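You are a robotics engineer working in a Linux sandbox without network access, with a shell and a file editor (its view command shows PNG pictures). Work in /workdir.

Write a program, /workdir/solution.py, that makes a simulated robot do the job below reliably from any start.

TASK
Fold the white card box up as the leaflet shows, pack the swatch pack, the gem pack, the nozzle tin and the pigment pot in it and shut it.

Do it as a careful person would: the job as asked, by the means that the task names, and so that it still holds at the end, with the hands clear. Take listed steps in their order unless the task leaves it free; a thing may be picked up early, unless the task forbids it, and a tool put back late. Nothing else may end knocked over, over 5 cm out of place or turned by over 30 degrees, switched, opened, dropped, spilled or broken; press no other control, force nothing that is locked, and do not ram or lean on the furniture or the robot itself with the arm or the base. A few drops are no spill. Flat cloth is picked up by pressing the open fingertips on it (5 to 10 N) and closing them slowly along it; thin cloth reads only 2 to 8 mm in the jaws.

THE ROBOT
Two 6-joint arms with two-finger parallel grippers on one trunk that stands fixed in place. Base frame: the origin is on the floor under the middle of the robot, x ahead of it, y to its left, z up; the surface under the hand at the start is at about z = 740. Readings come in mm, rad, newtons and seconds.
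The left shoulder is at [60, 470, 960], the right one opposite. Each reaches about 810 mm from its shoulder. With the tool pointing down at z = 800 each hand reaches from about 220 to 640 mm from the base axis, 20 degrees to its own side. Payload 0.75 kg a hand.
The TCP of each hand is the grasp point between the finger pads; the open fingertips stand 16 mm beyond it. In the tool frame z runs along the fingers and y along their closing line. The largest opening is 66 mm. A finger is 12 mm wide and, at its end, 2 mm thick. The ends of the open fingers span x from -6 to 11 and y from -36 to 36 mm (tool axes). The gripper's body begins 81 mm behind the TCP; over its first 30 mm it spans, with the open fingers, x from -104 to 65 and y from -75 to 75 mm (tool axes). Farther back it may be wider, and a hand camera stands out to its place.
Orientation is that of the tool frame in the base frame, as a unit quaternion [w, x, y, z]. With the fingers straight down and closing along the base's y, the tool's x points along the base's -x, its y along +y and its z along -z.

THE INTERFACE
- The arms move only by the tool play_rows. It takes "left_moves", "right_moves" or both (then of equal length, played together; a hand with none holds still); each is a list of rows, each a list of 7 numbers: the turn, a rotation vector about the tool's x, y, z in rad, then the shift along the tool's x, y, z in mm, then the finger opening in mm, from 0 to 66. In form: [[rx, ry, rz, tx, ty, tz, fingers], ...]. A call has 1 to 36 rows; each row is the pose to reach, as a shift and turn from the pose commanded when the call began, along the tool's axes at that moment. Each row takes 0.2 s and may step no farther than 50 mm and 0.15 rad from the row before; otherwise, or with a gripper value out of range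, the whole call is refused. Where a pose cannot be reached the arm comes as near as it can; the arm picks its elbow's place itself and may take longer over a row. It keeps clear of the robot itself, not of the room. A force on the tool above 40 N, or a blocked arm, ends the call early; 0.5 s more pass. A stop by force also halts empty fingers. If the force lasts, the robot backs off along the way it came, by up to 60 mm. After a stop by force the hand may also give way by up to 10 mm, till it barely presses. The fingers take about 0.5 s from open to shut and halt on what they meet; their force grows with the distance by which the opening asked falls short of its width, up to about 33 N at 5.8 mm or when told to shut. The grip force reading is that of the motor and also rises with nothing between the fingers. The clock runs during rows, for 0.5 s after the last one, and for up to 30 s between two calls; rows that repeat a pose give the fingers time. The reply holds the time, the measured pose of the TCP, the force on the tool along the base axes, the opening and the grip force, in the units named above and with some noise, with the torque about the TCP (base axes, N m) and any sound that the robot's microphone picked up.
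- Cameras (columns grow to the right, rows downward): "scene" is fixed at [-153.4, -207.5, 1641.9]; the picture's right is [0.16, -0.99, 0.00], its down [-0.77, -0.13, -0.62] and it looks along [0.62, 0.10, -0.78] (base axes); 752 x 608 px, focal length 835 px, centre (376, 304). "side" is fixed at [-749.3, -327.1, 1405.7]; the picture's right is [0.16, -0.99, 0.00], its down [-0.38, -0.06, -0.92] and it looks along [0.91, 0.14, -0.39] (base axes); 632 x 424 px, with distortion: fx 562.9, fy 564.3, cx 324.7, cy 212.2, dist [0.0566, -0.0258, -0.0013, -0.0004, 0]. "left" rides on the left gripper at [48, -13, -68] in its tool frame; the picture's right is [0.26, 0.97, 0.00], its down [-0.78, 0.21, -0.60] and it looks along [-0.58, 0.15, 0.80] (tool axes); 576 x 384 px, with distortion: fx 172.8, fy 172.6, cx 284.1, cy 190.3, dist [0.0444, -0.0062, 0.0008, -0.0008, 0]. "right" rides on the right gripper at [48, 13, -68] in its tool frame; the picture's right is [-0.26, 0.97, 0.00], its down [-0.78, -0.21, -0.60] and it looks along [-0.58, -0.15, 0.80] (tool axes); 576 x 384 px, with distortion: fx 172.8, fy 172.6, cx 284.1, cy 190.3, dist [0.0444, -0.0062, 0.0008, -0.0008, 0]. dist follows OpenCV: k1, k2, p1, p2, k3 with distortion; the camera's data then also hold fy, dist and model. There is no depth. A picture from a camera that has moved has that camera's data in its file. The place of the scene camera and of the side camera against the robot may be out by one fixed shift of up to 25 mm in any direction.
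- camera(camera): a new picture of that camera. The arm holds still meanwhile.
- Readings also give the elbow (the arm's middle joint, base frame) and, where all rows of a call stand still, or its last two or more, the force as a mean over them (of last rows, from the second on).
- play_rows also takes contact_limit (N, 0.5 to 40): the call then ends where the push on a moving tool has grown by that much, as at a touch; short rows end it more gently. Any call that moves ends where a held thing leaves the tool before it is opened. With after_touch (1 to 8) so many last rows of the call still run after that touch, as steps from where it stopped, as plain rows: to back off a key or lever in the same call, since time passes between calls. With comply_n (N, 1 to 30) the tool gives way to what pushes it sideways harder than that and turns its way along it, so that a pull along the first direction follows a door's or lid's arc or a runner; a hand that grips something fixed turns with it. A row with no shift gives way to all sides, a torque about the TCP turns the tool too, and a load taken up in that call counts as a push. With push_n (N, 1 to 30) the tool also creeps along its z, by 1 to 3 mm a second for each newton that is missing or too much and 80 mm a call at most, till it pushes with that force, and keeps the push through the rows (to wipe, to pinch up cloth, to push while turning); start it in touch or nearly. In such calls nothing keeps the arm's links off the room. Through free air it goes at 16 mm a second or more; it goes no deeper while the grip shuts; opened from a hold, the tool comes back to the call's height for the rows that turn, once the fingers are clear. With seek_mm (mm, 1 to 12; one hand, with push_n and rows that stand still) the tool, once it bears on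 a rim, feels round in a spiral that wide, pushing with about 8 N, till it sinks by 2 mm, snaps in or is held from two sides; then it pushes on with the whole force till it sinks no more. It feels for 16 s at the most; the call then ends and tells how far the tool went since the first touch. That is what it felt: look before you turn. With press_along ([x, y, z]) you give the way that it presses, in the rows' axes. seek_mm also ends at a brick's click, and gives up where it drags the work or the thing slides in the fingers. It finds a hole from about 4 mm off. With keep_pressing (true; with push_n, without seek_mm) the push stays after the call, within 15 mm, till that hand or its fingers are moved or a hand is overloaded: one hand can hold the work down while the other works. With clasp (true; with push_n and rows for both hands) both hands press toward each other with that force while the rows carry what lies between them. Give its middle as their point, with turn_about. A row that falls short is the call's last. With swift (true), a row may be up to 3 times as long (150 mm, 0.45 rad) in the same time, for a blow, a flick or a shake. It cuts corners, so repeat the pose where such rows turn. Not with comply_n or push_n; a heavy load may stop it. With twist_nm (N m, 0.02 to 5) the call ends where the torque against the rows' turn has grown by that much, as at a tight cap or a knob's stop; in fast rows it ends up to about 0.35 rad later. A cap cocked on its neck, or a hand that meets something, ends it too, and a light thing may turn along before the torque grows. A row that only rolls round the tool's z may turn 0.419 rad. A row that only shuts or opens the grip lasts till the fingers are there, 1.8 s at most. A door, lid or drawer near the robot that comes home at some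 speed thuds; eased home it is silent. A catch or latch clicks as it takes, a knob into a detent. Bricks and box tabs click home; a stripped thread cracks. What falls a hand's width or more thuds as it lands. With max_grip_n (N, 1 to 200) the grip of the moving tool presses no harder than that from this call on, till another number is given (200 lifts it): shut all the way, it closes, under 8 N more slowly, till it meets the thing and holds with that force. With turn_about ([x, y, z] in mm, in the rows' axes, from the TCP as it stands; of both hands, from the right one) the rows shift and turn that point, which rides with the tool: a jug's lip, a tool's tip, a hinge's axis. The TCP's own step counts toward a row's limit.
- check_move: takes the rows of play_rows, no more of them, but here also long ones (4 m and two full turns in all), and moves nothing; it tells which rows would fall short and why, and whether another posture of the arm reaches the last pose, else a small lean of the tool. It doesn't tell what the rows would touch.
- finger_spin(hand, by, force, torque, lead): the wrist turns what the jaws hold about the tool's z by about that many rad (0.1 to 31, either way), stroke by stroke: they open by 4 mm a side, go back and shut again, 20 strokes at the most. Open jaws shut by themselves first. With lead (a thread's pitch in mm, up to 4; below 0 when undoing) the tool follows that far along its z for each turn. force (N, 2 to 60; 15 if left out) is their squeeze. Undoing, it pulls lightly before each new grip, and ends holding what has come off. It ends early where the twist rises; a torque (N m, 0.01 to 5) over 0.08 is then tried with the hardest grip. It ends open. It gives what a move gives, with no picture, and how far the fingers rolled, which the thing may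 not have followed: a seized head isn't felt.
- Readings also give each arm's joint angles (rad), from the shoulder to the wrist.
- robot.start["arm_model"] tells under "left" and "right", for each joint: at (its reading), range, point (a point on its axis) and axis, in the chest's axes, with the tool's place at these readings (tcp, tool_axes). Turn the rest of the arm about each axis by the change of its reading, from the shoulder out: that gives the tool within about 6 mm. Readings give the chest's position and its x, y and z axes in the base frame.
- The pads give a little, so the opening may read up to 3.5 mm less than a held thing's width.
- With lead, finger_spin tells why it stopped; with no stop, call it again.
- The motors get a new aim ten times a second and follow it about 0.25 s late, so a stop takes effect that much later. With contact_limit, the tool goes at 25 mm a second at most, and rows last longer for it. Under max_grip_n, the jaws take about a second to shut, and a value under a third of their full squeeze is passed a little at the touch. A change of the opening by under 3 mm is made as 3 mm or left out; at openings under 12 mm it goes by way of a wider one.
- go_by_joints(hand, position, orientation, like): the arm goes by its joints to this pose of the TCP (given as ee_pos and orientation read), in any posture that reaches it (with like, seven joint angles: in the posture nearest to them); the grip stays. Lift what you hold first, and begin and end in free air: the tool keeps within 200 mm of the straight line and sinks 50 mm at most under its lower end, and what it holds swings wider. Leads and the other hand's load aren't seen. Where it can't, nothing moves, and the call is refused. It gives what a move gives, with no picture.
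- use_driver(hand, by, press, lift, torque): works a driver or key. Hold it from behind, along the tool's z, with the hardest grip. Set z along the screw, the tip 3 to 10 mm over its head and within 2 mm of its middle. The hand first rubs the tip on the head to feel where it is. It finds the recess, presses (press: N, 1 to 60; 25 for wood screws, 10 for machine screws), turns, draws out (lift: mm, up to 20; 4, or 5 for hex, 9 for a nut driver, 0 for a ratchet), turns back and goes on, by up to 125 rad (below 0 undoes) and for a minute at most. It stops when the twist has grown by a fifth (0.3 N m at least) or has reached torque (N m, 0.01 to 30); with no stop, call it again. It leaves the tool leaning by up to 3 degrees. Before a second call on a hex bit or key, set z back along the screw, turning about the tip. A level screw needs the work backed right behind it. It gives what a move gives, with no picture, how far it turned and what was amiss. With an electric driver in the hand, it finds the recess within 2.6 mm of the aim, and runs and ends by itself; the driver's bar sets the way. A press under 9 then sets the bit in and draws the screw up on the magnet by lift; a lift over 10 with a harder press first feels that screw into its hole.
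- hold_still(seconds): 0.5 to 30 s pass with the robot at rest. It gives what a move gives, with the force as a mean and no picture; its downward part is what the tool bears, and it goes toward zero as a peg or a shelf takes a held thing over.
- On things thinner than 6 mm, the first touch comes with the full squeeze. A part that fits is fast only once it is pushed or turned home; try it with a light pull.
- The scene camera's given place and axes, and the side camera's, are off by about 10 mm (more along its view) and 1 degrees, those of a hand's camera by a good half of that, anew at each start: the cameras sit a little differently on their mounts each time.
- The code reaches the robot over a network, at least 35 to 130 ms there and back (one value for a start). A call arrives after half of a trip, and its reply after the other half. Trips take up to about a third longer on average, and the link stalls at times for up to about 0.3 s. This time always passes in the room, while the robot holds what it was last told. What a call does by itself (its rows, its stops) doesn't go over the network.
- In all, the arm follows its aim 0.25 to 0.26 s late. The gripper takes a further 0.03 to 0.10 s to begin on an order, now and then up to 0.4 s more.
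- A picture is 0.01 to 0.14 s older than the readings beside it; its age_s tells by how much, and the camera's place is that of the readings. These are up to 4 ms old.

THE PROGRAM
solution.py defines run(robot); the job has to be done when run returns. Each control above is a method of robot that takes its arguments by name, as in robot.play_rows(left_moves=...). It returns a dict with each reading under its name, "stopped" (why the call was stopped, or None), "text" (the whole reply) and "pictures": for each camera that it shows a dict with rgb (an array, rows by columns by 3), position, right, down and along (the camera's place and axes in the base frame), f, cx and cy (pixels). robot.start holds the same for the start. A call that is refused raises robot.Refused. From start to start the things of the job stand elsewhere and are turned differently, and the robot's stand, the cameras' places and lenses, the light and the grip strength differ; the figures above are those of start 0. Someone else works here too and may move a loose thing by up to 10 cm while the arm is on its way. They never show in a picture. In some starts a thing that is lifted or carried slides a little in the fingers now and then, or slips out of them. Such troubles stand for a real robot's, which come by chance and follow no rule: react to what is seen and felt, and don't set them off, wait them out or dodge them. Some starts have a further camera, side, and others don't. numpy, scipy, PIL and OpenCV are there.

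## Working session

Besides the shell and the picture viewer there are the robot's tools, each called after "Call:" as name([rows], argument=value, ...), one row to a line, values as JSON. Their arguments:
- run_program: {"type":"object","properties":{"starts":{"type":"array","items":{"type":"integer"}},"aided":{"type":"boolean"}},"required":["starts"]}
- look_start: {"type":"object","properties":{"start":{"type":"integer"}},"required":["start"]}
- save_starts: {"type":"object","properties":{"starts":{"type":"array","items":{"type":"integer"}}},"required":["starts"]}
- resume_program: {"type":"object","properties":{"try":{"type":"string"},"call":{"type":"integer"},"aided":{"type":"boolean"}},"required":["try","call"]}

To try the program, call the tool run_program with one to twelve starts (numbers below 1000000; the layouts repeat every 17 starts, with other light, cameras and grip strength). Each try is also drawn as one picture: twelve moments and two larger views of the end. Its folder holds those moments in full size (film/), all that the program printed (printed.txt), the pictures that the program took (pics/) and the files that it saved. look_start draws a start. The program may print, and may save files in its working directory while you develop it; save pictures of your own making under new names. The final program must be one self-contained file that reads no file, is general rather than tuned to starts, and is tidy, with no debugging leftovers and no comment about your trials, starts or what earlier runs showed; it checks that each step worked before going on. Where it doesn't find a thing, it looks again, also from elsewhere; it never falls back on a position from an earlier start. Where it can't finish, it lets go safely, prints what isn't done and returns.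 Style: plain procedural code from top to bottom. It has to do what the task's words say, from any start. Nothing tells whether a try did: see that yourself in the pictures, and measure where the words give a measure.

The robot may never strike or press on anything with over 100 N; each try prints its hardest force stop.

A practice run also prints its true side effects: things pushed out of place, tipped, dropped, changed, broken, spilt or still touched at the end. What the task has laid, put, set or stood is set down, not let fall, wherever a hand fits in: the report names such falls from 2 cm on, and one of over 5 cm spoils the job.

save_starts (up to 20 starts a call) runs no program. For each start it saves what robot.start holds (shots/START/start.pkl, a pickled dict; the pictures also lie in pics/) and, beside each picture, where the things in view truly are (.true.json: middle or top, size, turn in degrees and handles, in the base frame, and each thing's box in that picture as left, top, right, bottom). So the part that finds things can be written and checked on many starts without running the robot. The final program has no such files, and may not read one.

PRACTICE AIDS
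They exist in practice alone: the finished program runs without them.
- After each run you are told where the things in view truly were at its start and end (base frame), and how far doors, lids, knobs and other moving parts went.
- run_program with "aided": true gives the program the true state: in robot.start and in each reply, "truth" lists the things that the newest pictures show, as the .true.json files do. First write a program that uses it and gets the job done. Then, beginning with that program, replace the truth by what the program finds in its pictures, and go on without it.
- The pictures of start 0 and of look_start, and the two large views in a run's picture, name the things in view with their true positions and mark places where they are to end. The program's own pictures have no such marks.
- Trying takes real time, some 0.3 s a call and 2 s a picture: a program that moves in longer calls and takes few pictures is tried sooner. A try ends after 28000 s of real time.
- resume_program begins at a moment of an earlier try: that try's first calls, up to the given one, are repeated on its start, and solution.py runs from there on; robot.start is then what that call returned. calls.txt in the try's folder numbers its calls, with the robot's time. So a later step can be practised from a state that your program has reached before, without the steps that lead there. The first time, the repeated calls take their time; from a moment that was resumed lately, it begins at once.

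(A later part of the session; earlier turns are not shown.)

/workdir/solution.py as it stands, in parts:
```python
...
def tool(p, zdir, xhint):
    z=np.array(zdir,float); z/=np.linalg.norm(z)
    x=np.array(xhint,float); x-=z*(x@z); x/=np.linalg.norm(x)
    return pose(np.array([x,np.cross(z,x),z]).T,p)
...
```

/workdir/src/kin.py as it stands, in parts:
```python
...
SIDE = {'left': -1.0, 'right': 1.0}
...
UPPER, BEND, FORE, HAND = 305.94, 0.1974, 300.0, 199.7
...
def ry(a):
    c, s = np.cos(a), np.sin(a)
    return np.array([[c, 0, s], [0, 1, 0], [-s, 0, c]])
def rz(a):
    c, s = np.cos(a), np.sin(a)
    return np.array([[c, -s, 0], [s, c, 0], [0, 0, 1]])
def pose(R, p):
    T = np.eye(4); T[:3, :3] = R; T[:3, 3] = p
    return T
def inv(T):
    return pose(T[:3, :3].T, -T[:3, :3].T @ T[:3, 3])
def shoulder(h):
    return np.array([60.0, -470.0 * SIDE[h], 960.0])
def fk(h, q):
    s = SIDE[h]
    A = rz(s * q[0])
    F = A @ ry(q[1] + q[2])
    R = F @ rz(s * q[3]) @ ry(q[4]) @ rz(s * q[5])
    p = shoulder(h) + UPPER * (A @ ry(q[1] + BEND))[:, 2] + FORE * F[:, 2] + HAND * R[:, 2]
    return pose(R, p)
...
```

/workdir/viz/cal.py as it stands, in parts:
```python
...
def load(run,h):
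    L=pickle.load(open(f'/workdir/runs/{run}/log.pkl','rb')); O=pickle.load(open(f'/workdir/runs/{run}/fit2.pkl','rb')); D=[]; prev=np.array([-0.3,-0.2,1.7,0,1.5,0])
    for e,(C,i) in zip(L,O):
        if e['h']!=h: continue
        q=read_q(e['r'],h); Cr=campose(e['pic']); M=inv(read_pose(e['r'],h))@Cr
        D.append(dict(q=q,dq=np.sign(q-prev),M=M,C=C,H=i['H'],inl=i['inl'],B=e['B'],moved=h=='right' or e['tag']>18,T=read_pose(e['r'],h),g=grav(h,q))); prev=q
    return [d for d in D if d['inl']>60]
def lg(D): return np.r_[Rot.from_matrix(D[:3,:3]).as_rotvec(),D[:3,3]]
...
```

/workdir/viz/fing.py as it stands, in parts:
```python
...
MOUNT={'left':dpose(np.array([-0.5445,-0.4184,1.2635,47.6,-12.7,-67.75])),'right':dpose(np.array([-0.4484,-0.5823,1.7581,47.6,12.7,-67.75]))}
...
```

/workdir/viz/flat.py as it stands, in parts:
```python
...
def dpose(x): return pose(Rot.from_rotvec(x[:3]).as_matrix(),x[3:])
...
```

```bash
cd /workdir
cat > viz/cal2.py <<'E'
from cal import *
from fing import MOUNT
V,MS=pickle.load(open('/workdir/viz/fing.pkl','rb')); MS={(str(a),b):c for a,b,c in MS[:6]}
np.set_printoptions(precision=1)
def fk2(h,q,e):
    s=SIDE[h]; A=Rot.from_rotvec([e[0]/1e3,e[1]/1e3,0]).as_matrix()@rz(s*q[0]); F=A@ry(q[1]+q[2]); R=F@rz(s*q[3])@ry(q[4])@rz(s*q[5])
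    return pose(R,shoulder(h)+e[2:5]+(UPPER+e[5])*(A@ry(q[1]+BEND))[:,2]+(FORE+e[6])*F[:,2]+(HAND+e[7])*R[:,2]+A[:,1]*e[8])
sig=dict(o=[40]*6,g=[10]*6,s=[10]*6,d=[5]*6,k=[30]*6,c=[30]*6,e=[10,10,3,3,3,3,3,3,3],m=[2,2,2,.5,.5,.5],b=[50,50,100],a=[.4,.4,5],z=[10],w=[20,20,20,5,5,5])
for run in ['13','30','8']:
  for h in SIDE:
    D=load('006_start'+run,h)
    if run=='8' and h=='left': D=D[:10]
    for use in ['','z','zg','zs','zd','zk','zkc','ze','zw']:
        keys=list('omba'+use); S=np.concatenate([sig[k] for k in keys])
        def res(x,out=False):
            P={k:np.zeros(len(v)) for k,v in sig.items()}; i=0
            for k in keys: P[k]=x[i:i+len(sig[k])]; i+=len(sig[k])
            R=[];E=[]; M=MOUNT[h]@dpose(MS[run,h]+P['m']*[.001,.001,.001,1,1,1])
            for d in D:
                dq=P['o']+P['g']*d['g']+P['s']*np.tanh(d['g']/.05)+P['d']*d['dq']+P['k']*np.sin(d['q']-[0.5,.5,1.2,0,1,0])+P['c']*(np.cos(d['q']-[0.5,.5,1.2,0,1,0])-1)
                T=fk2(h,d['q']+dq/1000,P['e'])@inv(fk(h,d['q']))@d['T']@dpose(P['w']*[.001,.001,.001,1,1,1])
                b=P['b'] if d['moved'] else P['a']
                C=inv(d['B']@pose(rz(b[2]/1000),[b[0],b[1],0]))@T@M; C[:3,3]=(C[:3,3]-[0,0,3])*(1+P['z'][0]/1000)+[0,0,3]
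                e=lg(inv(d['C'])@C)
                if 'W' not in d: d['W']=np.linalg.inv(np.linalg.cholesky(np.linalg.inv(d['H'])*0.15+np.diag([.0015**2]*3+[.3**2]*3)))
                R+=list(d['W']@e); E.append(np.r_[np.degrees(e[:3])*10,(C@inv(M))[:3,3]-(d['C']@inv(M))[:3,3]])
            if out: return np.sqrt(np.mean(np.square(E),0)),round(float(np.sqrt(np.mean(np.square(R)))),2),{k:P[k] for k in (use[1:] or 'o'+use)}
            return np.r_[R,x/S]
        x=np.zeros(len(S))
        for it in range(5):
            r=res(x); J=np.stack([(res(x+np.eye(len(x))[j]*1e-2)-r)/1e-2 for j in range(len(x))],1); w=1/np.sqrt(1+(r/(2 if it>1 else 99))**2); w[-len(x):]=1
            x-=np.linalg.lstsq(J*w[:,None],r*w,rcond=None)[0]
        a,b,c=res(x,True); print(run,h[0],use.ljust(4),a,b,*c.values())
E
time OMP_NUM_THREADS=1 python3 viz/cal2.py
```

```text
13 l      [1.6 1.9 1.3 1.6 0.7 0.8] 1.89 [-10.2   4.2  -5.6  29.1   5.  -17.1]
13 l z    [1.6 1.9 1.3 1.2 0.8 0.7] 1.62 [-10.3   0.8  -2.9  29.    5.2 -17. ] [-7.7]
13 l zg   [1.6 2.  1.3 1.2 0.8 0.7] 1.6 [ 0.  -0.2  2.  -1.6 -0.7 -3.2]
13 l zs   [1.6 1.9 1.3 1.2 0.8 0.7] 1.61 [-0.   0.  -0.2 -0.5  0.  -1.3]
13 l zd   [1.7 2.  1.3 1.2 0.8 0.7] 1.6 [ 0.2 -0.1 -0.2  0.4 -0.5  0.3]
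13 l zk   [1.6 2.  1.3 1.2 0.8 0.8] 1.6 [ 4.5 -3.  -3.3  0.3 -1.2 -0.4]
13 l zkc  [1.6 2.  1.2 1.2 0.8 0.7] 1.61 [ 6.  -1.5 -4.1  0.2 -1.4 -0.2] [ 2.8 13.6 -3.6 -0.7  3.5  0.5]
13 l ze   [1.5 2.  1.3 1.  0.8 0.7] 1.42 [-3.2 -5.5  0.3  0.8  0.5 -2.2 -0.1 -0.8 -2.7]
13 l zw   [1.6 1.9 1.3 1.2 0.8 0.7] 1.61 [-1.9  0.3  2.9  0.1 -0.4 -0.3]
13 r      [2.4 2.  1.1 1.4 1.1 0.4] 1.46 [ -9.6  -0.4  -1.   25.1 -38.  -13.4]
13 r z    [2.4 2.  1.1 1.1 1.  0.4] 1.36 [ -9.8  -1.9  -0.1  25.6 -37.6 -14.6] [-4.3]
13 r zg   [2.4 1.9 1.1 1.1 1.  0.4] 1.36 [-0.  -0.3  0.8  2.3 -2.6 -4.6]
13 r zs   [2.5 2.  1.1 1.1 1.  0.4] 1.36 [ 0.  -0.1  0.   0.3 -0.4 -1.3]
13 r zd   [2.4 1.9 1.1 1.1 1.  0.4] 1.34 [ 0.   0.2  0.1 -0.2 -0.   0.2]
13 r zk   [2.5 2.  1.1 1.  1.  0.4] 1.36 [-4.2 -4.  -2.3 -1.  -0.7 -0. ]
13 r zkc  [2.4 2.  1.1 1.1 0.9 0.4] 1.3 [-2.6 -4.4  0.3 -0.1 -1.1 -0.3] [ 13.6 -21.9   7.    0.1   7.9  -0.9]
13 r ze   [2.2 2.  1.1 0.9 1.  0.4] 1.31 [ 1.7  3.2  0.  -0.1 -0.6 -0.8 -0.9 -1.2  0.1]
13 r zw   [2.4 2.  1.1 1.  1.1 0.4] 1.36 [ 3.9 -1.4 -4.   0.2  0.1 -0.7]
30 l      [2.  1.8 1.2 1.5 0.7 0.8] 1.82 [-10.1   5.9  -7.4  28.6   6.  -15.4]
30 l z    [2.  1.7 1.2 1.1 0.9 0.7] 1.54 [-10.3   2.2  -4.3  28.4   5.9 -15.5] [-7.5]
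30 l zg   [1.9 1.8 1.2 1.1 0.8 0.7] 1.52 [-0.   0.   0.8 -3.7  0.6 -2.9]
30 l zs   [2.  1.8 1.3 1.1 0.8 0.7] 1.52 [ 0.   0.1 -0.2 -0.8  0.  -1.2]
30 l zd   [2.  1.8 1.2 1.1 0.9 0.7] 1.54 [ 0.2 -0.1 -0.4  0.3 -0.1  0.1]
30 l zk   [2.  1.8 1.2 1.1 0.8 0.7] 1.48 [ 6.6  1.2 -0.4  1.3 -0.2 -0.4]
30 l zkc  [2.  1.8 1.1 1.1 0.8 0.7] 1.48 [10.8  2.3 -0.4  1.3 -0.8 -0.3] [ 8.5  7.1  0.8  0.5 -0.3  0.3]
30 l ze   [2.  1.9 1.2 0.9 0.9 0.7] 1.35 [-2.3 -4.3  0.   0.6  0.2 -2.1 -0.3 -1.  -2.4]
30 l zw   [2.  1.7 1.2 1.1 0.9 0.7] 1.53 [-2.4 -0.6  4.6  0.2 -0.3 -0.5]
30 r      [2.4 1.7 1.  1.2 0.6 0.4] 1.31 [-10.   -2.2   1.1  25.2 -38.8 -14.8]
30 r z    [2.4 1.7 0.9 0.9 0.6 0.4] 1.2 [-10.1  -2.9   0.9  25.7 -38.  -15.4] [-4.1]
30 r zg   [2.3 1.7 0.8 0.9 0.7 0.4] 1.18 [ 0.  -0.4  0.3  4.5  1.9 -4. ]
30 r zs   [2.4 1.7 0.9 0.9 0.6 0.4] 1.19 [ 0.  -0.2  0.1  1.   0.3 -1.1]
30 r zd   [2.3 1.6 1.  1.  0.6 0.4] 1.19 [ 0.2  0.   0.  -0.2 -0.2  0.5]
30 r zk   [2.2 1.7 0.8 0.9 0.7 0.4] 1.16 [ 0.1 -2.9 -1.7 -1.8 -2.9 -0.1]
30 r zkc  [2.2 1.7 0.8 0.9 0.7 0.4] 1.11 [-2.  -4.1 -1.5 -1.1 -3.4 -0.1] [-2.8 -8.4  1.1  5.6  9.9 -0.3]
30 r ze   [2.2 1.7 0.8 0.8 0.7 0.4] 1.21 [ 0.8  2.6  0.  -0.1 -0.1 -1.2 -0.3 -1.2  0.1]
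30 r zw   [2.4 1.7 0.9 0.9 0.6 0.4] 1.2 [ 1.3 -0.9 -2.4  0.3 -0.  -0.5]
8 l      [1.2 1.9 1.3 1.5 0.7 0.8] 1.93 [-11.3   5.7  -8.4  34.5  10.5 -78. ]
8 l z    [1.4 1.9 1.3 1.  0.9 0.7] 1.5 [-10.4  -0.4  -2.9  32.9  10.7 -75.8] [-10.2]
8 l zg   [1.4 1.9 1.3 1.  0.9 0.6] 1.48 [-0.   0.3  1.6 -1.7  3.5 -0.6]
8 l zs   [1.4 1.9 1.4 1.  0.9 0.7] 1.5 [-0.  -0.  -0.2 -0.3  0.7 -0.3]
8 l zd   [1.3 2.2 1.2 0.8 0.7 0.6] 1.38 [ 1.1  0.4 -0.1  0.1 -1.1 -0.6]
8 l zk   [1.1 2.2 1.3 0.8 0.9 0.6] 1.36 [ 0.9 -6.6 -9.5  1.2 -7.6 -1.4]
8 l zkc  [1.1 2.2 1.3 0.9 0.9 0.5] 1.35 [ 3.1 -7.4 -9.8  1.4 -8.2 -1.8] [ 6.3  0.3  2.9 -3.8 -0.3 -0.9]
8 l ze   [1.2 1.6 1.4 0.6 0.9 0.6] 1.18 [-4.9 -8.8  1.5  2.   0.9 -2.1 -0.6 -1.4 -0.6]
8 l zw   [1.5 1.9 1.3 0.8 0.9 0.7] 1.48 [ 1.4  0.6 16.   0.3 -0.1 -1.2]
8 r      [1.4 1.9 0.9 1.4 0.8 0.6] 1.7 [-18.1  -0.9  -2.6  56.   54.4 -62.5]
8 r z    [1.4 2.1 1.1 0.9 0.8 0.5] 1.4 [-18.4  -5.8   1.   55.4  54.6 -62.5] [-7.8]
8 r zg   [1.4 2.1 1.  0.9 0.7 0.5] 1.38 [ 0.   0.4 -1.6  1.2 -1.9 -3.6]
8 r zs   [1.3 2.1 1.  0.9 0.8 0.5] 1.39 [ 0.  -0.4  0.1  0.3 -0.4 -1. ]
8 r zd   [1.4 2.2 1.1 0.9 0.8 0.5] 1.37 [-0.2 -0.1 -0.2  0.2 -0.6 -0.1]
8 r zk   [1.3 2.1 1.  0.9 0.8 0.6] 1.38 [-4.7 -1.3 -1.8 -0.6 -1.7 -0.5]
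8 r zkc  [1.3 2.  1.1 0.9 0.7 0.5] 1.34 [ 0.8 -2.4 -2.4 -2.  -2.  -0.3] [19.6 -3.8 -1.5 -5.7 -8.7 -0.4]
8 r ze   [1.3 1.9 1.  0.7 0.7 0.5] 1.23 [ 5.2  1.   0.1 -0.1  1.3 -2.1 -2.1 -0.2 -0.2]
8 r zw   [1.4 2.1 1.  0.9 0.8 0.5] 1.39 [  2.4  -2.7 -11.9   0.6   0.1  -0.3]
real	0m27.268s
user	0m27.062s
sys	0m0.076s
```

```bash
cd /workdir
cat > src/kin.py <<'E'
import cv2
import numpy as np
from types import SimpleNamespace
from scipy.ndimage import map_coordinates
from scipy.spatial.transform import Rotation as Rot

# ---------------------------------------------------------------- geometry and arm model

SIDE = {'left': -1.0, 'right': 1.0}
OTHER = {'left': 'right', 'right': 'left'}
Q_LO = np.array([-3.054, -1.815, 0.035, -3.054, -1.832, -3.054])
Q_HI = np.array([3.054, 1.221, 3.106, 3.054, 2.199, 3.054])
UPPER, BEND, FORE, HAND = 305.75, 0.1974, 299.85, 199.7
TIP = np.array([3.6, 0.0, 16.0])
UP = np.array([0.0, 0.0, 1.0])


def rx(a):
    c, s = np.cos(a), np.sin(a)
    return np.array([[1, 0, 0], [0, c, -s], [0, s, c]])


def ry(a):
    c, s = np.cos(a), np.sin(a)
    return np.array([[c, 0, s], [0, 1, 0], [-s, 0, c]])


def rz(a):
    c, s = np.cos(a), np.sin(a)
    return np.array([[c, -s, 0], [s, c, 0], [0, 0, 1]])


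def unit(v):
    v = np.asarray(v, float)
    return v / (np.linalg.norm(v, axis=-1, keepdims=True) + 1e-12)


def pose(R, p):
    T = np.eye(4)
    T[:3, :3], T[:3, 3] = R, p
    return T


def shift(p):
    return pose(np.eye(3), p)


def inv(T):
    return pose(T[:3, :3].T, -T[:3, :3].T @ T[:3, 3])


def turn(v):
    return cv2.Rodrigues(np.array(v, float))[0]


def turn_of(R):
    return Rot.from_matrix(R).as_rotvec()


def dpose(x):
    return pose(turn(x[:3]), x[3:])


def dlog(T):
    return np.r_[turn_of(T[:3, :3]), T[:3, 3]]


def apply(T, p):
    return np.asarray(p, float) @ T[:3, :3].T + T[:3, 3]


def shoulder(h):
    return np.array([60.0, -470.0 * SIDE[h], 960.0])


def links(h, q):
    """Frames of the turret, the forearm and the tool, and the places of elbow and wrist."""
    s = SIDE[h]
    A = rz(s * q[0])
    F = A @ ry(q[1] + q[2])
    R = F @ rz(s * q[3]) @ ry(q[4]) @ rz(s * q[5])
    elbow = shoulder(h) + UPPER * (A @ ry(q[1] + BEND))[:, 2]
    return A, F, R, elbow, elbow + FORE * F[:, 2]


def fk(h, q):
    _, _, R, _, wrist = links(h, q)
    return pose(R, wrist + HAND * R[:, 2])


def ik(h, T, near=None):
    """Joint angles for a tool pose (wrist bent downward unless near says otherwise), or None."""
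    s = SIDE[h]
    w = T[:3, 3] - HAND * T[:3, 2] - shoulder(h)
    c = (w @ w - UPPER ** 2 - FORE ** 2) / (2 * UPPER * FORE)
    if abs(c) > 1:
        return None
    e = np.arccos(c)
    a = np.arctan2(np.hypot(w[0], w[1]), w[2]) - np.arctan2(FORE * np.sin(e), UPPER + FORE * c)
    q = np.array([s * np.arctan2(w[1], w[0]), a - BEND, e + BEND])
    M = (rz(s * q[0]) @ ry(q[1] + q[2])).T @ T[:3, :3]
    both = [np.r_[q, s * np.arctan2(k * M[1, 2], k * M[0, 2]), k * np.arccos(np.clip(M[2, 2], -1, 1)),
                  s * np.arctan2(k * M[2, 1], -k * M[2, 0])] for k in (1, -1)]
    return both[0] if near is None else min(both, key=lambda t: np.abs(t - near).sum())


def jac(h, q):
    """Shift (rows 0-2) and turn (rows 3-5) of the tool for each joint."""
    s = SIDE[h]
    A, F, R, elbow, wrist = links(h, q)
    axes = np.array([s * UP, A[:, 1], A[:, 1], s * F[:, 2], (F @ rz(s * q[3]))[:, 1], s * R[:, 2]])
    at = np.array([shoulder(h), shoulder(h), elbow, wrist, wrist, wrist])
    return np.r_[np.cross(axes, wrist + HAND * R[:, 2] - at).T, axes.T]


def gravity(h, q):
    """Torque of the arm's own weight about each joint, in N m."""
    _, F, R, elbow, wrist = links(h, q)
    axes = jac(h, q)[3:].T
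    loads = [(0.8, 0.3 * shoulder(h) + 0.7 * elbow), (0.75, 0.4 * elbow + 0.6 * wrist), (0.8, wrist + R @ [-8, 0, 85])]
    joints = zip(axes, [shoulder(h), shoulder(h), elbow, wrist, wrist, wrist], [0, 0, 1, 2, 2, 2])
    return np.array([sum(9.81e-3 * m * ((c - o)[0] * a[1] - (c - o)[1] * a[0]) for m, c in loads[k:]) for a, o, k in joints])


def read_pose(r, h):
    w, x, y, z = r[h + '_orientation']
    return pose(Rot.from_quat([x, y, z, w]).as_matrix(), r[h + '_ee_pos'])


def read_q(r, h):
    """Joint angles of a reading, sharpened by the finer reading of the tool's place."""
    q = np.delete(np.array(r[h + '_joint angles'], float), 2)
    J = jac(h, q)[:3]
    return q + J.T @ np.linalg.solve(J @ J.T + 1e4 * np.eye(3), np.array(r[h + '_ee_pos']) - fk(h, q)[:3, 3])


def hand_pose(point, along, xhint, local=TIP):
    """The tool pose that points along a direction and has its own point `local` at `point`."""
    z = unit(along)
    x = unit(np.asarray(xhint, float) - z * (z @ xhint))
    R = np.array([x, np.cross(z, x), z]).T
    return pose(R, np.asarray(point, float) - R @ local)

E
cat > src/ctl.py <<'E'

# ---------------------------------------------------------------- moving the arms

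SAG = np.array([0, 5.0, 2.0, 0, 0, 0]) * 1e-3
BAND = np.array([2.5, 9.0, 4.0, 2.0, 4.5, 3.0]) * 1e-3
BAND_LOAD = np.array([0, 1.6, 0.8, 0, 0, 0]) * 1e-3
S = SimpleNamespace()


class Trouble(Exception):
    """A step that did not work."""


def begin(robot):
    S.robot, S.reading = robot, robot.start
    S.arm = {h: SimpleNamespace(q=read_q(robot.start, h), cmd=read_pose(robot.start, h), aim=read_q(robot.start, h),
                                way=np.zeros(6), bias=np.zeros(6), off=np.zeros(6), grip=66.0, mount=MOUNT[h]) for h in SIDE}


def note(r):
    S.reading = r
    for h, a in S.arm.items():
        a.q = read_q(r, h)
    return r


def where(h):
    """The true pose of a tool."""
    return fk(h, S.arm[h].q + S.arm[h].off)


def aimed(h):
    """The true pose that a tool was last sent to."""
    return fk(h, S.arm[h].aim + S.arm[h].off)


def joints_for(h, T, near=None):
    a = S.arm[h]
    q = ik(h, T, (a.aim if near is None else near) + a.off)
    if q is None or (q - a.off < Q_LO).any() or (q - a.off > Q_HI).any():
        raise Trouble('the %s hand cannot reach %s' % (h, np.round(T[:3, 3])))
    return q - a.off


def order(h, q, way):
    """The joint command that brings the soft, sticky arm to q when it comes from the given way."""
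    g = gravity(h, q)
    return q - SAG * g + (BAND + BAND_LOAD * np.abs(g)) * way - S.arm[h].bias


def anchor(h, q):
    """Go to q by joints, which makes the commanded pose known exactly."""
    a = S.arm[h]
    T = fk(h, order(h, q, np.zeros(6)))
    x, y, z, w = Rot.from_matrix(T[:3, :3]).as_quat()
    note(S.robot.go_by_joints(hand=h, position=T[:3, 3].tolist(), orientation=[w, x, y, z], like=np.insert(q, 2, 0).tolist()))
    a.cmd, a.aim, a.way = T, q, np.zeros(6)


def play(paths, grips=None):
    """Play joint paths {hand: [q, ...]} together, with openings {hand: mm or [mm, ...]}."""
    plans = {}
    for h, path in paths.items():
        a = S.arm[h]
        grip = (grips or {}).get(h, a.grip)
        grip = list(grip) if np.ndim(grip) else [grip] * len(path)
        qs, plan = [a.aim] + list(path), []
        for i in range(1, len(qs)):
            ahead = qs[min(i + 1, len(qs) - 1)]
            a.way = np.clip(a.way + (qs[i] + ahead - 2 * qs[i - 1]) / 0.002, -1, 1)
            plan.append((fk(h, np.clip(order(h, qs[i], a.way), Q_LO, Q_HI)), float(grip[i - 1])))
        plans[h], a.aim, a.grip = plan, qs[-1], grip[-1]
    count = max(len(p) for p in plans.values())
    steps, last = [], {h: S.arm[h].cmd for h in plans}
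    for i in range(count):
        now = {h: p[min(i, len(p) - 1)] for h, p in plans.items()}
        gaps = {h: dlog(inv(last[h]) @ now[h][0]) for h in plans}
        n = int(max(max(np.linalg.norm(d[:3]) / 0.14, np.linalg.norm(d[3:]) / 47) for d in gaps.values())) + 1
        steps += [{h: (last[h] @ dpose(gaps[h] * (k + 1) / n), now[h][1]) for h in plans} for k in range(n)]
        last = {h: now[h][0] for h in plans}
    for i in range(0, len(steps), 36):
        part = steps[i:i + 36]
        rows = {h + '_moves': [dlog(inv(S.arm[h].cmd) @ s[h][0]).tolist() + [s[h][1]] for s in part] for h in plans}
        r = note(S.robot.play_rows(**rows))
        for h in plans:
            S.arm[h].cmd = part[-1][h][0]
        if r['stopped']:
            raise Trouble(r['stopped'])


def trace(h, poses, step=20.0, local=TIP):
    """A joint path on which the tool's point `local` goes straight from pose to pose."""
    path, q, A = [], S.arm[h].aim, aimed(h)
    for T in poses:
        a, b, w = apply(A, local), apply(T, local), turn_of(A[:3, :3].T @ T[:3, :3])
        n = int(max(np.linalg.norm(b - a) / step, np.linalg.norm(w) / min(0.12, step / 60))) + 1
        for f in np.arange(1, n + 1) / n:
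            R = A[:3, :3] @ turn(w * f)
            q = joints_for(h, pose(R, a + (b - a) * f - R @ local), q)
            path.append(q)
        A = T
    return path


def move(h, poses, step=20.0, grip=None, local=TIP):
    poses = [poses] if np.ndim(poses) == 2 else poses
    play({h: trace(h, poses, step, local)}, None if grip is None else {h: grip})


def set_grip(h, width):
    play({h: [S.arm[h].aim]}, {h: width})


def settle(hands, tol=1.0, tries=4):
    """In free air: learn what is left of the sag, till the fingertips are where they were sent."""
    hands = [hands] if isinstance(hands, str) else hands
    for _ in range(tries):
        off = [h for h in hands if np.linalg.norm(apply(where(h), TIP) - apply(aimed(h), TIP)) > tol]
        if not off:
            return
        for h in off:
            a = S.arm[h]
            miss, g = a.q - a.aim, gravity(h, a.aim)
            band = BAND + BAND_LOAD * np.abs(g)
            wrong = np.abs(miss) > 0.0007
            a.bias = a.bias + np.where(wrong & (np.abs(a.way) == 1), miss, 0)
            a.way = np.where(wrong, -np.sign(miss), a.way)
        play({h: [S.arm[h].aim] for h in off})


def swing(goals, grips=None):
    """Move by joints to {hand: q}."""
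    n = 1
    for h, q in goals.items():
        a = S.arm[h]
        v = jac(h, (a.aim + q) / 2) @ (q - a.aim)
        n = max(n, int(np.linalg.norm(v[:3]) / 38) + 1, int(np.linalg.norm(v[3:]) / 0.125) + 1, int(np.abs(q - a.aim).max() / 0.15) + 1)
    play({h: [S.arm[h].aim + (q - S.arm[h].aim) * (i + 1) / n for i in range(n)] for h, q in goals.items()}, grips)

E
cat > src/vis.py <<'E'

# ---------------------------------------------------------------- pictures

MOUNT = {'left': dpose([-0.5445, -0.4184, 1.2635, 47.6, -12.7, -67.75]), 'right': dpose([-0.4484, -0.5823, 1.7581, 47.6, 12.7, -67.75])}
MOUNT_SD = np.array([0.008, 0.008, 0.008, 4.0, 4.0, 8.0])
FINGER_EDGES = np.array([[15.94, 15.58, -19.42], [8.54, 0.27, 16.44], [-1.37, -0.1, 15.52], [-18.88, 4.57, -34.95]])
OUTLINE = [[(186.2, 0), (186.2, 29.5), (189.2, 31), (189.2, 61), (186.3, 63), (185.9, 80.7), (131, 83.6)],
           [(131.9, 89), (131.9, 127.5), (112, 137.4), (73.2, 137.3), (73.2, 139.3), (-73.2, 139.3), (-73.2, 137.3), (-112, 137.5),
            (-131.9, 127.5), (-131.9, 89)],
           [(-134.9, 83), (-136.8, 91.3), (-144.5, 102.4), (-160.3, 114.5), (-184, 127), (-247.2, 127.1), (-264.6, 83.2), (-271, 82.5),
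            (-272, 77.2), (-316.2, 65.6), (-316.2, 0)]]
OUTLINE = [1.005 * np.array(part) for part in OUTLINE]
CARD = 3.0


def project(pic, C, X):
    c = (np.asarray(X, float) - C[:3, 3]) @ C[:3, :3]
    z = np.maximum(c[..., 2], 1e-3)
    x, y = c[..., 0] / z, c[..., 1] / z
    if pic.get('dist') is not None:
        k1, k2, p1, p2, k3 = pic['dist']
        r2 = np.minimum(x * x + y * y, 6)
        g = 1 + r2 * (k1 + r2 * (k2 + r2 * k3))
        x, y = x * g + 2 * p1 * x * y + p2 * (r2 + 2 * x * x), y * g + p1 * (r2 + 2 * y * y) + 2 * p2 * x * y
    return np.stack([pic['f'] * x + pic['cx'], pic.get('fy', pic['f']) * y + pic['cy']], -1)


def given_pose(pic):
    u, _, v = np.linalg.svd(np.array([pic['right'], pic['down'], pic['along']]).T)
    return pose(u @ v, pic['position'])


def take(cam):
    """A picture with its blue, warmth and brightness planes and the arms' state."""
    pic = dict(S.robot.camera(camera=cam)['pictures'][cam])
    return prepare(pic, cam)


def prepare(pic, cam):
    a = cv2.GaussianBlur(pic['rgb'].astype(np.float32), (0, 0), 0.6)
    pic.update(cam=cam, blue=a[..., 2], warm=(a[..., 0] - a[..., 2]) / (a.sum(2) + 15), light=a.max(2),
               q={h: S.arm[h].q for h in SIDE}, width={h: S.reading[h + '_grip_width'] for h in SIDE})
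    return pic


def camera_pose(pic):
    h = pic['cam']
    return fk(h, pic['q'][h] + S.arm[h].off) @ S.arm[h].mount


def profiles(plane, x, n, reach):
    s = np.arange(-reach - 4, reach + 4.01, 0.5)
    X = x[:, None] + s[None, :, None] * n[:, None]
    return map_coordinates(plane, [X[..., 1] - 0.5, X[..., 0] - 0.5], order=1, cval=np.nan)


def best_step(step, allowed, reach):
    """For each profile, the offset of the strongest allowed step (to a fraction of a pixel) and its size."""
    step = np.nan_to_num(step)
    s = np.arange(-reach, reach + 0.01, 0.5)
    score = np.where(allowed, step, 0) * np.exp(-0.5 * (s / reach) ** 2)
    k, i = np.clip(score.argmax(1), 1, len(s) - 2), np.arange(len(step))
    a, b, c = step[i, k - 1], step[i, k], step[i, k + 1]
    return s[k] + 0.5 * np.clip(0.5 * (a - c) / (a - 2 * b + c - 1e-6), -1, 1), score[i, k]


def solve(miss, x, x0, sd, scale, rounds=3):
    """Robust least squares of the misses with a prior; gives x, its information and the misses."""
    W = np.diag(np.asarray(sd, float) ** -2.0) if np.ndim(sd) == 1 else sd
    for _ in range(rounds):
        r = miss(x)
        J = np.stack([(miss(x + d) - r) / 1e-4 for d in 1e-4 * np.eye(len(x))], 1)
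        w = 1 / (1 + (r / scale) ** 2) / (2 * scale) ** 2
        H = J.T @ (J * w[:, None]) + W
        x = x - np.linalg.solve(H, J.T @ (w * r) + W @ (x - x0))
    return x, H, miss(x)


def finger_points(width):
    P, T = [], []
    parts = [np.linspace(0, 0.95, 14), np.linspace(0.3, 0.7, 3), np.linspace(0.05, 1, 16)][:1 if width < 25 else 3]
    for s in (1, -1):
        for a, b, fractions in zip(FINGER_EDGES, FINGER_EDGES[1:], parts):
            P += [(a + (b - a) * f + [0, width / 2, 0]) * [1, s, 1] for f in fractions]
            T += [unit(b - a) * [s, 1, s]] * len(fractions)
    return np.array(P), np.array(T)


def fit_mount(h, pics):
    """Where a hand's camera truly sits, from the outline of the hand's own fingers."""
    x = np.zeros(6)
    for reach in (35, 25, 15, 8, 4, 2):
        found = []
        for pic in pics:
            P, T = finger_points(pic['width'][h])
            at = project(pic, MOUNT[h] @ dpose(x), P)
            n = unit(project(pic, MOUNT[h] @ dpose(x), P + 0.3 * T) - at)[:, ::-1] * [-1, 1]
            v = profiles(pic['light'], at, n, reach)
            off, size = best_step(v[:, 10:-6] - v[:, 6:-10], (v[:, :-16] < 85) & (v[:, 16:] > 1.8 * v[:, :-16] + 15), reach)
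            ok = size > 8
            found.append((pic, P[ok], (at + off[:, None] * n)[ok], n[ok]))
        x, H, r = solve(lambda y: np.concatenate([((project(p, MOUNT[h] @ dpose(y), P) - e) * n).sum(1) for p, P, e, n in found]),
                        x, np.zeros(6), MOUNT_SD, max(reach / 5, 0.4))
    if (np.abs(r) < 0.6).sum() < 20 * len(pics):
        raise Trouble('the %s camera does not show its fingers' % h)
    return x, H


def outline_points(step=4.0):
    P, T = [], []
    for part in OUTLINE:
        for a, b in zip(part, part[1:]):
            length = np.linalg.norm(b - a)
            for s in np.arange(2.5, length - 2, step) if length > 8 else []:
                p, t = a + (b - a) * s / length, (b - a) / length
                P += [[p[0], p[1], CARD], [p[0], -p[1], CARD]]
                T += [[t[0], t[1], 0], [-t[0], t[1], 0]]
    return np.array(P), np.array(T)


def card_edges(pic, at, n, reach):
    """Steps from white card to bare wood along the normals n."""
    b, c, v = [profiles(pic[k], at, n, reach) for k in ('blue', 'warm', 'light')]
    step = b[:, 6:-10] - b[:, 10:-6]
    allowed = (c[:, :-16] < c[:, 16:] - 0.05) & (c[:, :-16] < 0.13) & (v[:, 16:] > 0.45 * v[:, :-16]) & (v[:, :-16] > 60)
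    off, size = best_step(step, allowed & (step > 0.12 * (b[:, 6:-10] + 20)), reach)
    return at + off[:, None] * n, size > 0


def fit_flat(pic, C0, reaches=(30, 20, 12, 8, 5, 3, 2)):
    """The camera's pose in the frame of the flat blank, its information and the count of edge points that agree."""
    P, T = outline_points()
    x = np.zeros(6)
    for reach in reaches:
        C = C0 @ dpose(x)
        at = project(pic, C, P)
        n = unit(project(pic, C, P + 0.5 * T) - at)[:, ::-1] * [-1, 1]
        e, ok = card_edges(pic, at, n, reach)
        ok &= (P - C[:3, 3]) @ C[:3, 2] > 15
        x, H, r = solve(lambda y: ((project(pic, C0 @ dpose(y), P[ok]) - e[ok]) * n[ok]).sum(1),
                        x, np.zeros(6), [0.08] * 3 + [25] * 3, max(reach / 6, 0.4))
    return C0 @ dpose(x), H, int((np.abs(r) < 0.8).sum())


def see_flat(pic, B):
    """fit_flat from several first guesses."""
    C0 = inv(B) @ camera_pose(pic)
    best = None
    for w in ([0, 0], [0.07, 0], [-0.07, 0], [0, 0.07], [0, -0.07]):
        fit = fit_flat(pic, C0 @ dpose(w + [0, 0, 0, 0]))
        if best is not None and fit[2] > 70 and np.linalg.norm(fit[0][:3, 3] - best[0][:3, 3]) < 1.5:
            return best
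        if best is None or fit[2] > best[2]:
            best = fit
    return best


def box_pose(x):
    return pose(rz(x[2]), [x[0], x[1], x[3]])


def calibrate():
    """Joint offsets, camera mounts and the blank's poses that explain all views of the flat blank."""
    count = len(S.places)
    x0 = np.concatenate([np.r_[np.zeros(6), S.mounts[h][0]] for h in SIDE] + [[740.0]] + [p[:3] for p in S.places])
    x = np.concatenate([np.r_[S.arm[h].off, dlog(inv(MOUNT[h]) @ S.arm[h].mount)] for h in SIDE] + [[S.places[0][3]]] + [p[:3] for p in S.places])
    W = np.diag(np.concatenate([[0.015, 0.006, 0.006, 0.05, 0.05, 0.06] + [1.0] * 6] * 2 + [[1.0]] + [[200.0, 200.0, 1.0]] * count) ** -2.0)
    for k, h in enumerate(SIDE):
        W[12 * k + 6:12 * k + 12, 12 * k + 6:12 * k + 12] = np.linalg.inv(np.linalg.inv(S.mounts[h][1]) + np.diag([0.002] * 3 + [0.3] * 3) ** 2)
    whiten = [np.linalg.inv(np.linalg.cholesky(0.3 * np.linalg.inv(v.H) + np.diag([0.002] * 3 + [0.5] * 3) ** 2)) for v in S.views]

    def miss(y):
        out = []
        for v, L in zip(S.views, whiten):
            k, j = 12 * list(SIDE).index(v.hand), 25 + 3 * v.place
            C = inv(box_pose(np.r_[y[j:j + 3], y[24]])) @ fk(v.hand, v.q + y[k:k + 6]) @ MOUNT[v.hand] @ dpose(y[k + 6:k + 12])
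            out.append(L @ dlog(inv(v.C) @ C))
        return np.concatenate(out) / 4
    for scale in (4.0, 1.0, 0.5):
        x, _, r = solve(miss, x, x0, W * (0.125 / scale) ** 2, scale, 2)
    for k, h in enumerate(SIDE):
        S.arm[h].off, S.arm[h].mount = x[12 * k:12 * k + 6], MOUNT[h] @ dpose(x[12 * k + 6:12 * k + 12])
    S.places = [np.r_[x[25 + 3 * j:28 + 3 * j], x[24]] for j in range(count)]
    S.B = box_pose(S.places[-1])
    return np.sqrt((4 * r.reshape(-1, 6)) ** 2).mean(1)

E
cat > src/dev.py <<'E'

import pickle, os, time
np.set_printoptions(precision=1, suppress=True, linewidth=200)
LOG=[]
class Spy:
    def __init__(s,robot,n=0): s.r=robot; s.start=robot.start; s.Refused=robot.Refused; s.n=n; s.truth={}; s.see(robot.start)
    def see(s,r):
        for t in r.get('truth') or []: s.truth[t['name'].replace('white card box ','')]=t
    def __getattr__(s,k):
        def f(**kw):
            s.n+=1
            r=getattr(s.r,k)(**kw)
            if k=='camera':
                s.see(r)
            LOG.append(dict(n=s.n,call=k,kw=kw if k=='camera' else None,r={a:b for a,b in r.items() if a not in('pictures','text')},arm={h:dict(vars(a)) for h,a in S.arm.items()},B=getattr(S,'B',None),ang=dict(getattr(S,'ang',{}))))
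            return r
        return f
def mark(name):
    pickle.dump((S.robot.n,{k:v for k,v in vars(S).items() if k!='robot'}),open('state_%s.pkl'%name,'wb'))
    print('== mark',name,'call',S.robot.n,'t',S.reading['clock'])
def restore(robot,path):
    n,d=pickle.load(open(path,'rb')); vars(S).update(d); S.robot=Spy(robot,n)
SHORT={'right side':'S+','left side':'S-','right front ear':'F+','left front ear':'F-','right back ear':'B+','left back ear':'B-','front wall':'fw','wall top':'top','inner wall':'in','back wall':'bw','lid':'lid','right lid wing':'W+','left lid wing':'W-','lid flap':'flap'}
def peek(tag='',cams=('scene',)):
    S.robot.truth={}
    for c in cams: S.robot.camera(camera=c)
    t=S.robot.truth; b=t.get('white card box')
    print('[%d] %s:'%(S.robot.n,tag),b and (b['centre'],b['yaw'],b['tilt']),' '.join('%s=%d'%(s,t[k]['now']) for k,s in SHORT.items() if k in t))
def tell(h,tag=''):
    Bi=inv(S.B); a=apply(Bi@where(h),TIP); print('   ',tag,h[0],'tip',a,'miss',a-apply(Bi@aimed(h),TIP),'F',Bi[:3,:3]@S.reading[h+'_wrist_force'],'w',S.reading[h+'_grip_width'])
def true_box():
    b=S.robot.truth['white card box']; return np.array([*b['centre'][:2],np.radians(b['yaw']-90),740.])
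def harness(robot,body,state=None):
    if state: restore(robot,state)
    else: begin(Spy(robot))
    try: body()
    except Exception:
        import traceback; print(traceback.format_exc()[-900:])
    pickle.dump(LOG,open('log.pkl','wb'))
E
cat > mk.sh <<'E'
#!/bin/bash
cd /workdir; cat src/kin.py src/ctl.py src/vis.py $(ls src/box.py src/plan.py src/task.py 2>/dev/null) src/dev.py $1 > solution.py; python3 -m py_compile solution.py
E
chmod +x mk.sh
cat > src/exp3.py <<'E'
def calib():
    S.places=[true_box()]; S.B=box_pose(S.places[0]); S.views=[]; S.mounts={}
    for h in SIDE:
        S.mounts[h]=fit_mount(h,[prepare(dict(S.robot.start['pictures'][h]),h)]); S.arm[h].mount=MOUNT[h]@dpose(S.mounts[h][0])
    park=np.array([0.1,0.0,1.6,0,1.4,0.1])
    for h in SIDE: anchor(h,park)
    for h in SIDE:
        s=SIDE[h]; pics=[]
        for k,(u,v,z,fwd,lat,roll) in enumerate([(60,60,170,.2,0,0),(60,40,110,.7,.5,1.2),(20,60,110,.1,.5,-1.2),(20,20,110,.7,-.5,-1.0),(40,60,110,0,-.5,1.4),(0,0,130,.5,0,0)]):
            p=apply(S.B,[-s*u,v,z]); d=unit((p-shoulder(h))*[1,1,0])
            q=joints_for(h,hand_pose(p,-UP+d*fwd+s*np.cross(UP,d)*lat,rz(s*roll)@-d))
            swing({h:q},{h:[66,66,30,66,30,66][k]}); e=(S.arm[h].q-S.arm[h].aim)*1000
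            pic=take(h); pics.append(pic); C,H,n=see_flat(pic,S.B)
            if n>60: S.views.append(SimpleNamespace(hand=h,q=pic['q'][h],C=C,H=H,place=0))
            print(h,k,n,e,S.arm[h].way)
        S.mounts[h]=fit_mount(h,pics)
        swing({h:park})
    print(calibrate()); print(S.places[0]*[1,1,57.3,1],true_box()*[1,1,57.3,1])
    for h in SIDE: print(S.arm[h].off*1000,dlog(inv(MOUNT[h])@S.arm[h].mount),S.mounts[h][0])
    mark('cal')
def bp(p,along,xh,local=TIP): return S.B@hand_pose(p,along,np.array(xh,float),np.array(local,float))
def body():
    calib()
    h='left'
    swing({h:joints_for(h,bp([20,0,80],[-.7,0,-1],[0,1,0]))},{h:0})
    move(h,bp([20,0,13],[-.7,0,-1],[0,1,0]),10); tell(h); settle(h); tell(h,'settled')
    for z in (8,5,3,1,-2,-6,-12,-20,-30):
        move(h,bp([20,0,z],[-.7,0,-1],[0,1,0]),3); tell(h,z)
    mark('held'); peek('held',('scene','side'))
def run(robot): harness(robot,body)
E
./mk.sh src/exp3.py
```

```text
(no output)
```

Call:
run_program(starts=[13], aided=true)

```text
start 13: the program ran to its end; ended at 76 s after 42 calls; force stops 0; side effects: kit box is still touched; picture: runs/007_start13/film.png
truly, at the start (base frame, mm): white card box middle [418.0, -43.0, 741.0], turned -179.0 degrees; swatch pack middle [376.0, 310.0, 750.0], turned -46.0 degrees; white card box inside top [418.0, -45.0, 743.0], turned -179.0 degrees; gem pack middle [572.0, 283.0, 750.0], turned 88.0 degrees; nozzle tin middle [460.0, 364.0, 750.0], turned -5.0 degrees; pigment pot middle [583.0, 115.0, 751.0], turned -2.0 degrees; white card box right side middle [305.0, -45.0, 741.0], turned to -0.0 degrees (shut 90.0, open 0.0); white card box right front ear middle [304.0, 58.0, 741.0], turned to -0.0 degrees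 (shut 90.0, open 0.0); white card box right back ear middle [307.0, -148.0, 741.0], turned to 0.0 degrees (shut 90.0, open 0.0); white card box front wall middle [417.0, 60.0, 741.0], turned to -0.0 degrees (shut 90.0, open 0.0); white card box wall top middle [416.0, 90.0, 741.0], turned to -0.0 degrees (shut 90.0, open 0.0); white card box inner wall middle [416.0, 119.0, 741.0], turned to -0.0 degrees (shut 90.0, open 0.0); white card box back wall middle [420.0, -147.0, 741.0], turned to -0.0 degrees (shut 90.0, open 0.0); white card box right lid wing middle [319.0, -249.0, 741.0], turned to 0.0 degrees (shut 90.0, open 0.0); white card box left side middle [531.0, -42.0, 741.0], turned to -0.0 degrees (shut 90.0, open 0.0); white card box left front ear middle [530.0, 61.0, 741.0], turned to -0.0 degrees (shut 90.0, open 0.0)
truly, at the end (base frame, mm): white card box middle [426.0, -54.0, 741.0], turned -179.0 degrees; swatch pack middle [376.0, 310.0, 750.0], turned -46.0 degrees; white card box inside top [426.0, -55.0, 743.0], turned -179.0 degrees; gem pack middle [572.0, 283.0, 750.0], turned 88.0 degrees; nozzle tin middle [460.0, 364.0, 750.0], turned -5.0 degrees; pigment pot middle [583.0, 115.0, 751.0], turned -2.0 degrees; white card box front wall middle [424.0, 50.0, 742.0], turned to 0.0 degrees (shut 90.0, open 0.0); white card box wall top middle [424.0, 80.0, 742.0], turned to -0.0 degrees (shut 90.0, open 0.0); white card box left side middle [539.0, -52.0, 742.0], turned to 0.0 degrees (shut 90.0, open 0.0); white card box right side middle [313.0, -56.0, 742.0], turned to 0.0 degrees (shut 90.0, open 0.0); white card box left front ear middle [537.0, 51.0, 742.0], turned to 0.0 degrees (shut 90.0, open 0.0); white card box back wall middle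 [428.0, -157.0, 741.0], turned to 0.0 degrees (shut 90.0, open 0.0); white card box inner wall middle [423.0, 109.0, 742.0], turned to -0.0 degrees (shut 90.0, open 0.0); white card box right front ear middle [312.0, 47.0, 742.0], turned to 0.0 degrees (shut 90.0, open 0.0); white card box left back ear middle [541.0, -154.0, 742.0], turned to 0.0 degrees (shut 90.0, open 0.0); white card box right back ear middle [315.0, -158.0, 742.0], turned to 0.0 degrees (shut 90.0, open 0.0)
truly, parts that move: white card box right side turns from 90 (shut) to 0 (open) degrees: -0 at the start, -0 to -0 on the way, 0 at the end; white card box right front ear turns from 90 (shut) to 0 (open) degrees: -0 at the start, -0 to -0 on the way, 0 at the end; white card box right back ear turns from 90 (shut) to 0 (open) degrees: 0 at the start, 0 to 0 on the way, 0 at the end; white card box front wall turns from 90 (shut) to 0 (open) degrees: -0 at the start, -0 to -0 on the way, 0 at the end; white card box wall top turns from 90 (shut) to 0 (open) degrees: -0 at the start, -0 to -0 on the way, -0 at the end; white card box inner wall turns from 90 (shut) to 0 (open) degrees: -0 at the start, -0 to -0 on the way, -0 at the end; white card box back wall turns from 90 (shut) to 0 (open) degrees: -0 at the start, -0 to -0 on the way, 0 at the end; white card box right lid wing turns from 90 (shut) to 0 (open) degrees: 0 at the start, 0 to 0 on the way, 0 at the end
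left 0 176 [  0.2 -11.3  -6.4  -1.7   1.2   3. ] [ 1.  1. -1.  0. -1. -1.]
left 1 146 [  2.  -12.2  -2.2 -10.4  -3.5   8.2] [-1. -1.  1.  1. -1. -1.]
left 2 180 [ -0.3 -15.3  -1.7  -4.5   1.8  -4. ] [ 1.  1. -1. -1.  1.  1.]
left 3 148 [ 0.5 -9.9 -9.6 14.   4.3 -9.9] [ 1. -1.  1. -1. -1.  1.]
left 4 153 [ -0.3 -20.4   6.7   1.3  -6.4   2.5] [ 1.  1. -1.  1.  1. -1.]
left 5 188 [  1.5 -11.8  -6.9  -2.    5.2  -3. ] [-1. -1.  1.  1. -1.  1.]
right 0 174 [-4.5 -7.4 -4.7  2.   5.6 -5. ] [ 1.  1. -1.  0. -1. -1.]
right 1 114 [ 1.6 -8.5 -2.  -4.8 -4.7  2.4] [-1.  1.  1.  1. -1. -1.]
right 2 166 [ -0.2 -14.3   1.4  -2.6   3.2   0. ] [ 1.  1. -1. -1.  1.  1.]
right 3 104 [ -4.5 -14.3  -0.4   4.6  -2.8   5.9] [ 1. -1.  1. -1. -1.  1.]
right 4 128 [ -0.2 -13.1   2.   -0.9  -1.8   0.8] [ 1.  1. -1.  1.  1. -1.]
right 5 152 [ -0.6 -15.8  -1.8   1.9   6.3  -5. ] [-1. -1.  1.  1. -1.  1.]
[1.  1.4 1.1 0.8 0.5 1.4 1.  1.1 0.7 1.  0.3 1.4]
[ 423.1  -41.5 -268.7  740.6] [ 418.  -43. -269.  740.]
[-18.2   0.9  -3.   27.6   4.9 -18.3] [-0.  -0.  -0.  -0.5  1.3  0.5] [-0.  -0.  -0.  -0.4  1.4  0.3]
[  0.4  -4.7   2.3  23.5 -36.7 -16.5] [ 0.  -0.   0.   7.4 -4.9  2.1] [ 0.   0.   0.   7.  -4.6  2.1]
== mark cal call 28 t 59.4
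     l tip [16.4 -2.3 23.3] miss [-3.6 -2.3 10.3] F [4.9 3.  2.1] w 0.0
    settled l tip [19.5 -0.3 13.2] miss [-0.5 -0.3  0.2] F [-0.4 -0.9  2.4] w 0.0
    8 l tip [20.4  0.4  7.5] miss [ 0.4  0.4 -0.5] F [4.4 4.  2.3] w 0.0
    5 l tip [20.3  0.5  3.7] miss [ 0.3  0.5 -1.3] F [3.9 4.  1.8] w 0.0
    3 l tip [19.9  0.2  3.2] miss [-0.1  0.2  0.2] F [3.4 4.1 2.8] w 0.0
    1 l tip [19.5 -0.1  3.2] miss [-0.5 -0.1  2.2] F [3.9 4.3 4.7] w 0.0
    -2 l tip [18.8 -0.8  3.1] miss [-1.2 -0.8  5.1] F [5.5 4.6 6.6] w 0.0
    -6 l tip [17.8 -1.7  2.8] miss [-2.2 -1.7  8.8] F [ 6.   5.7 10.2] w 0.0
    -12 l tip [15.6 -3.7  3. ] miss [-4.4 -3.7 15. ] F [ 6.8  4.9 13.2] w 0.0
    -20 l tip [12.9 -5.7  2.6] miss [-7.1 -5.7 22.6] F [10.2  6.7 18.2] w 0.0
    -30 l tip [ 9.4 -8.5  3. ] miss [-10.6  -8.5  33. ] F [11.3  7.1 23.2] w 0.0
== mark held call 40 t 75.6
[42] held: ([426.0, -54.0, 741.0], -179.0, 0) S+=0 S-=0 F+=0 F-=0 B+=0 B-=0 fw=0 top=0 in=0 bw=0
```

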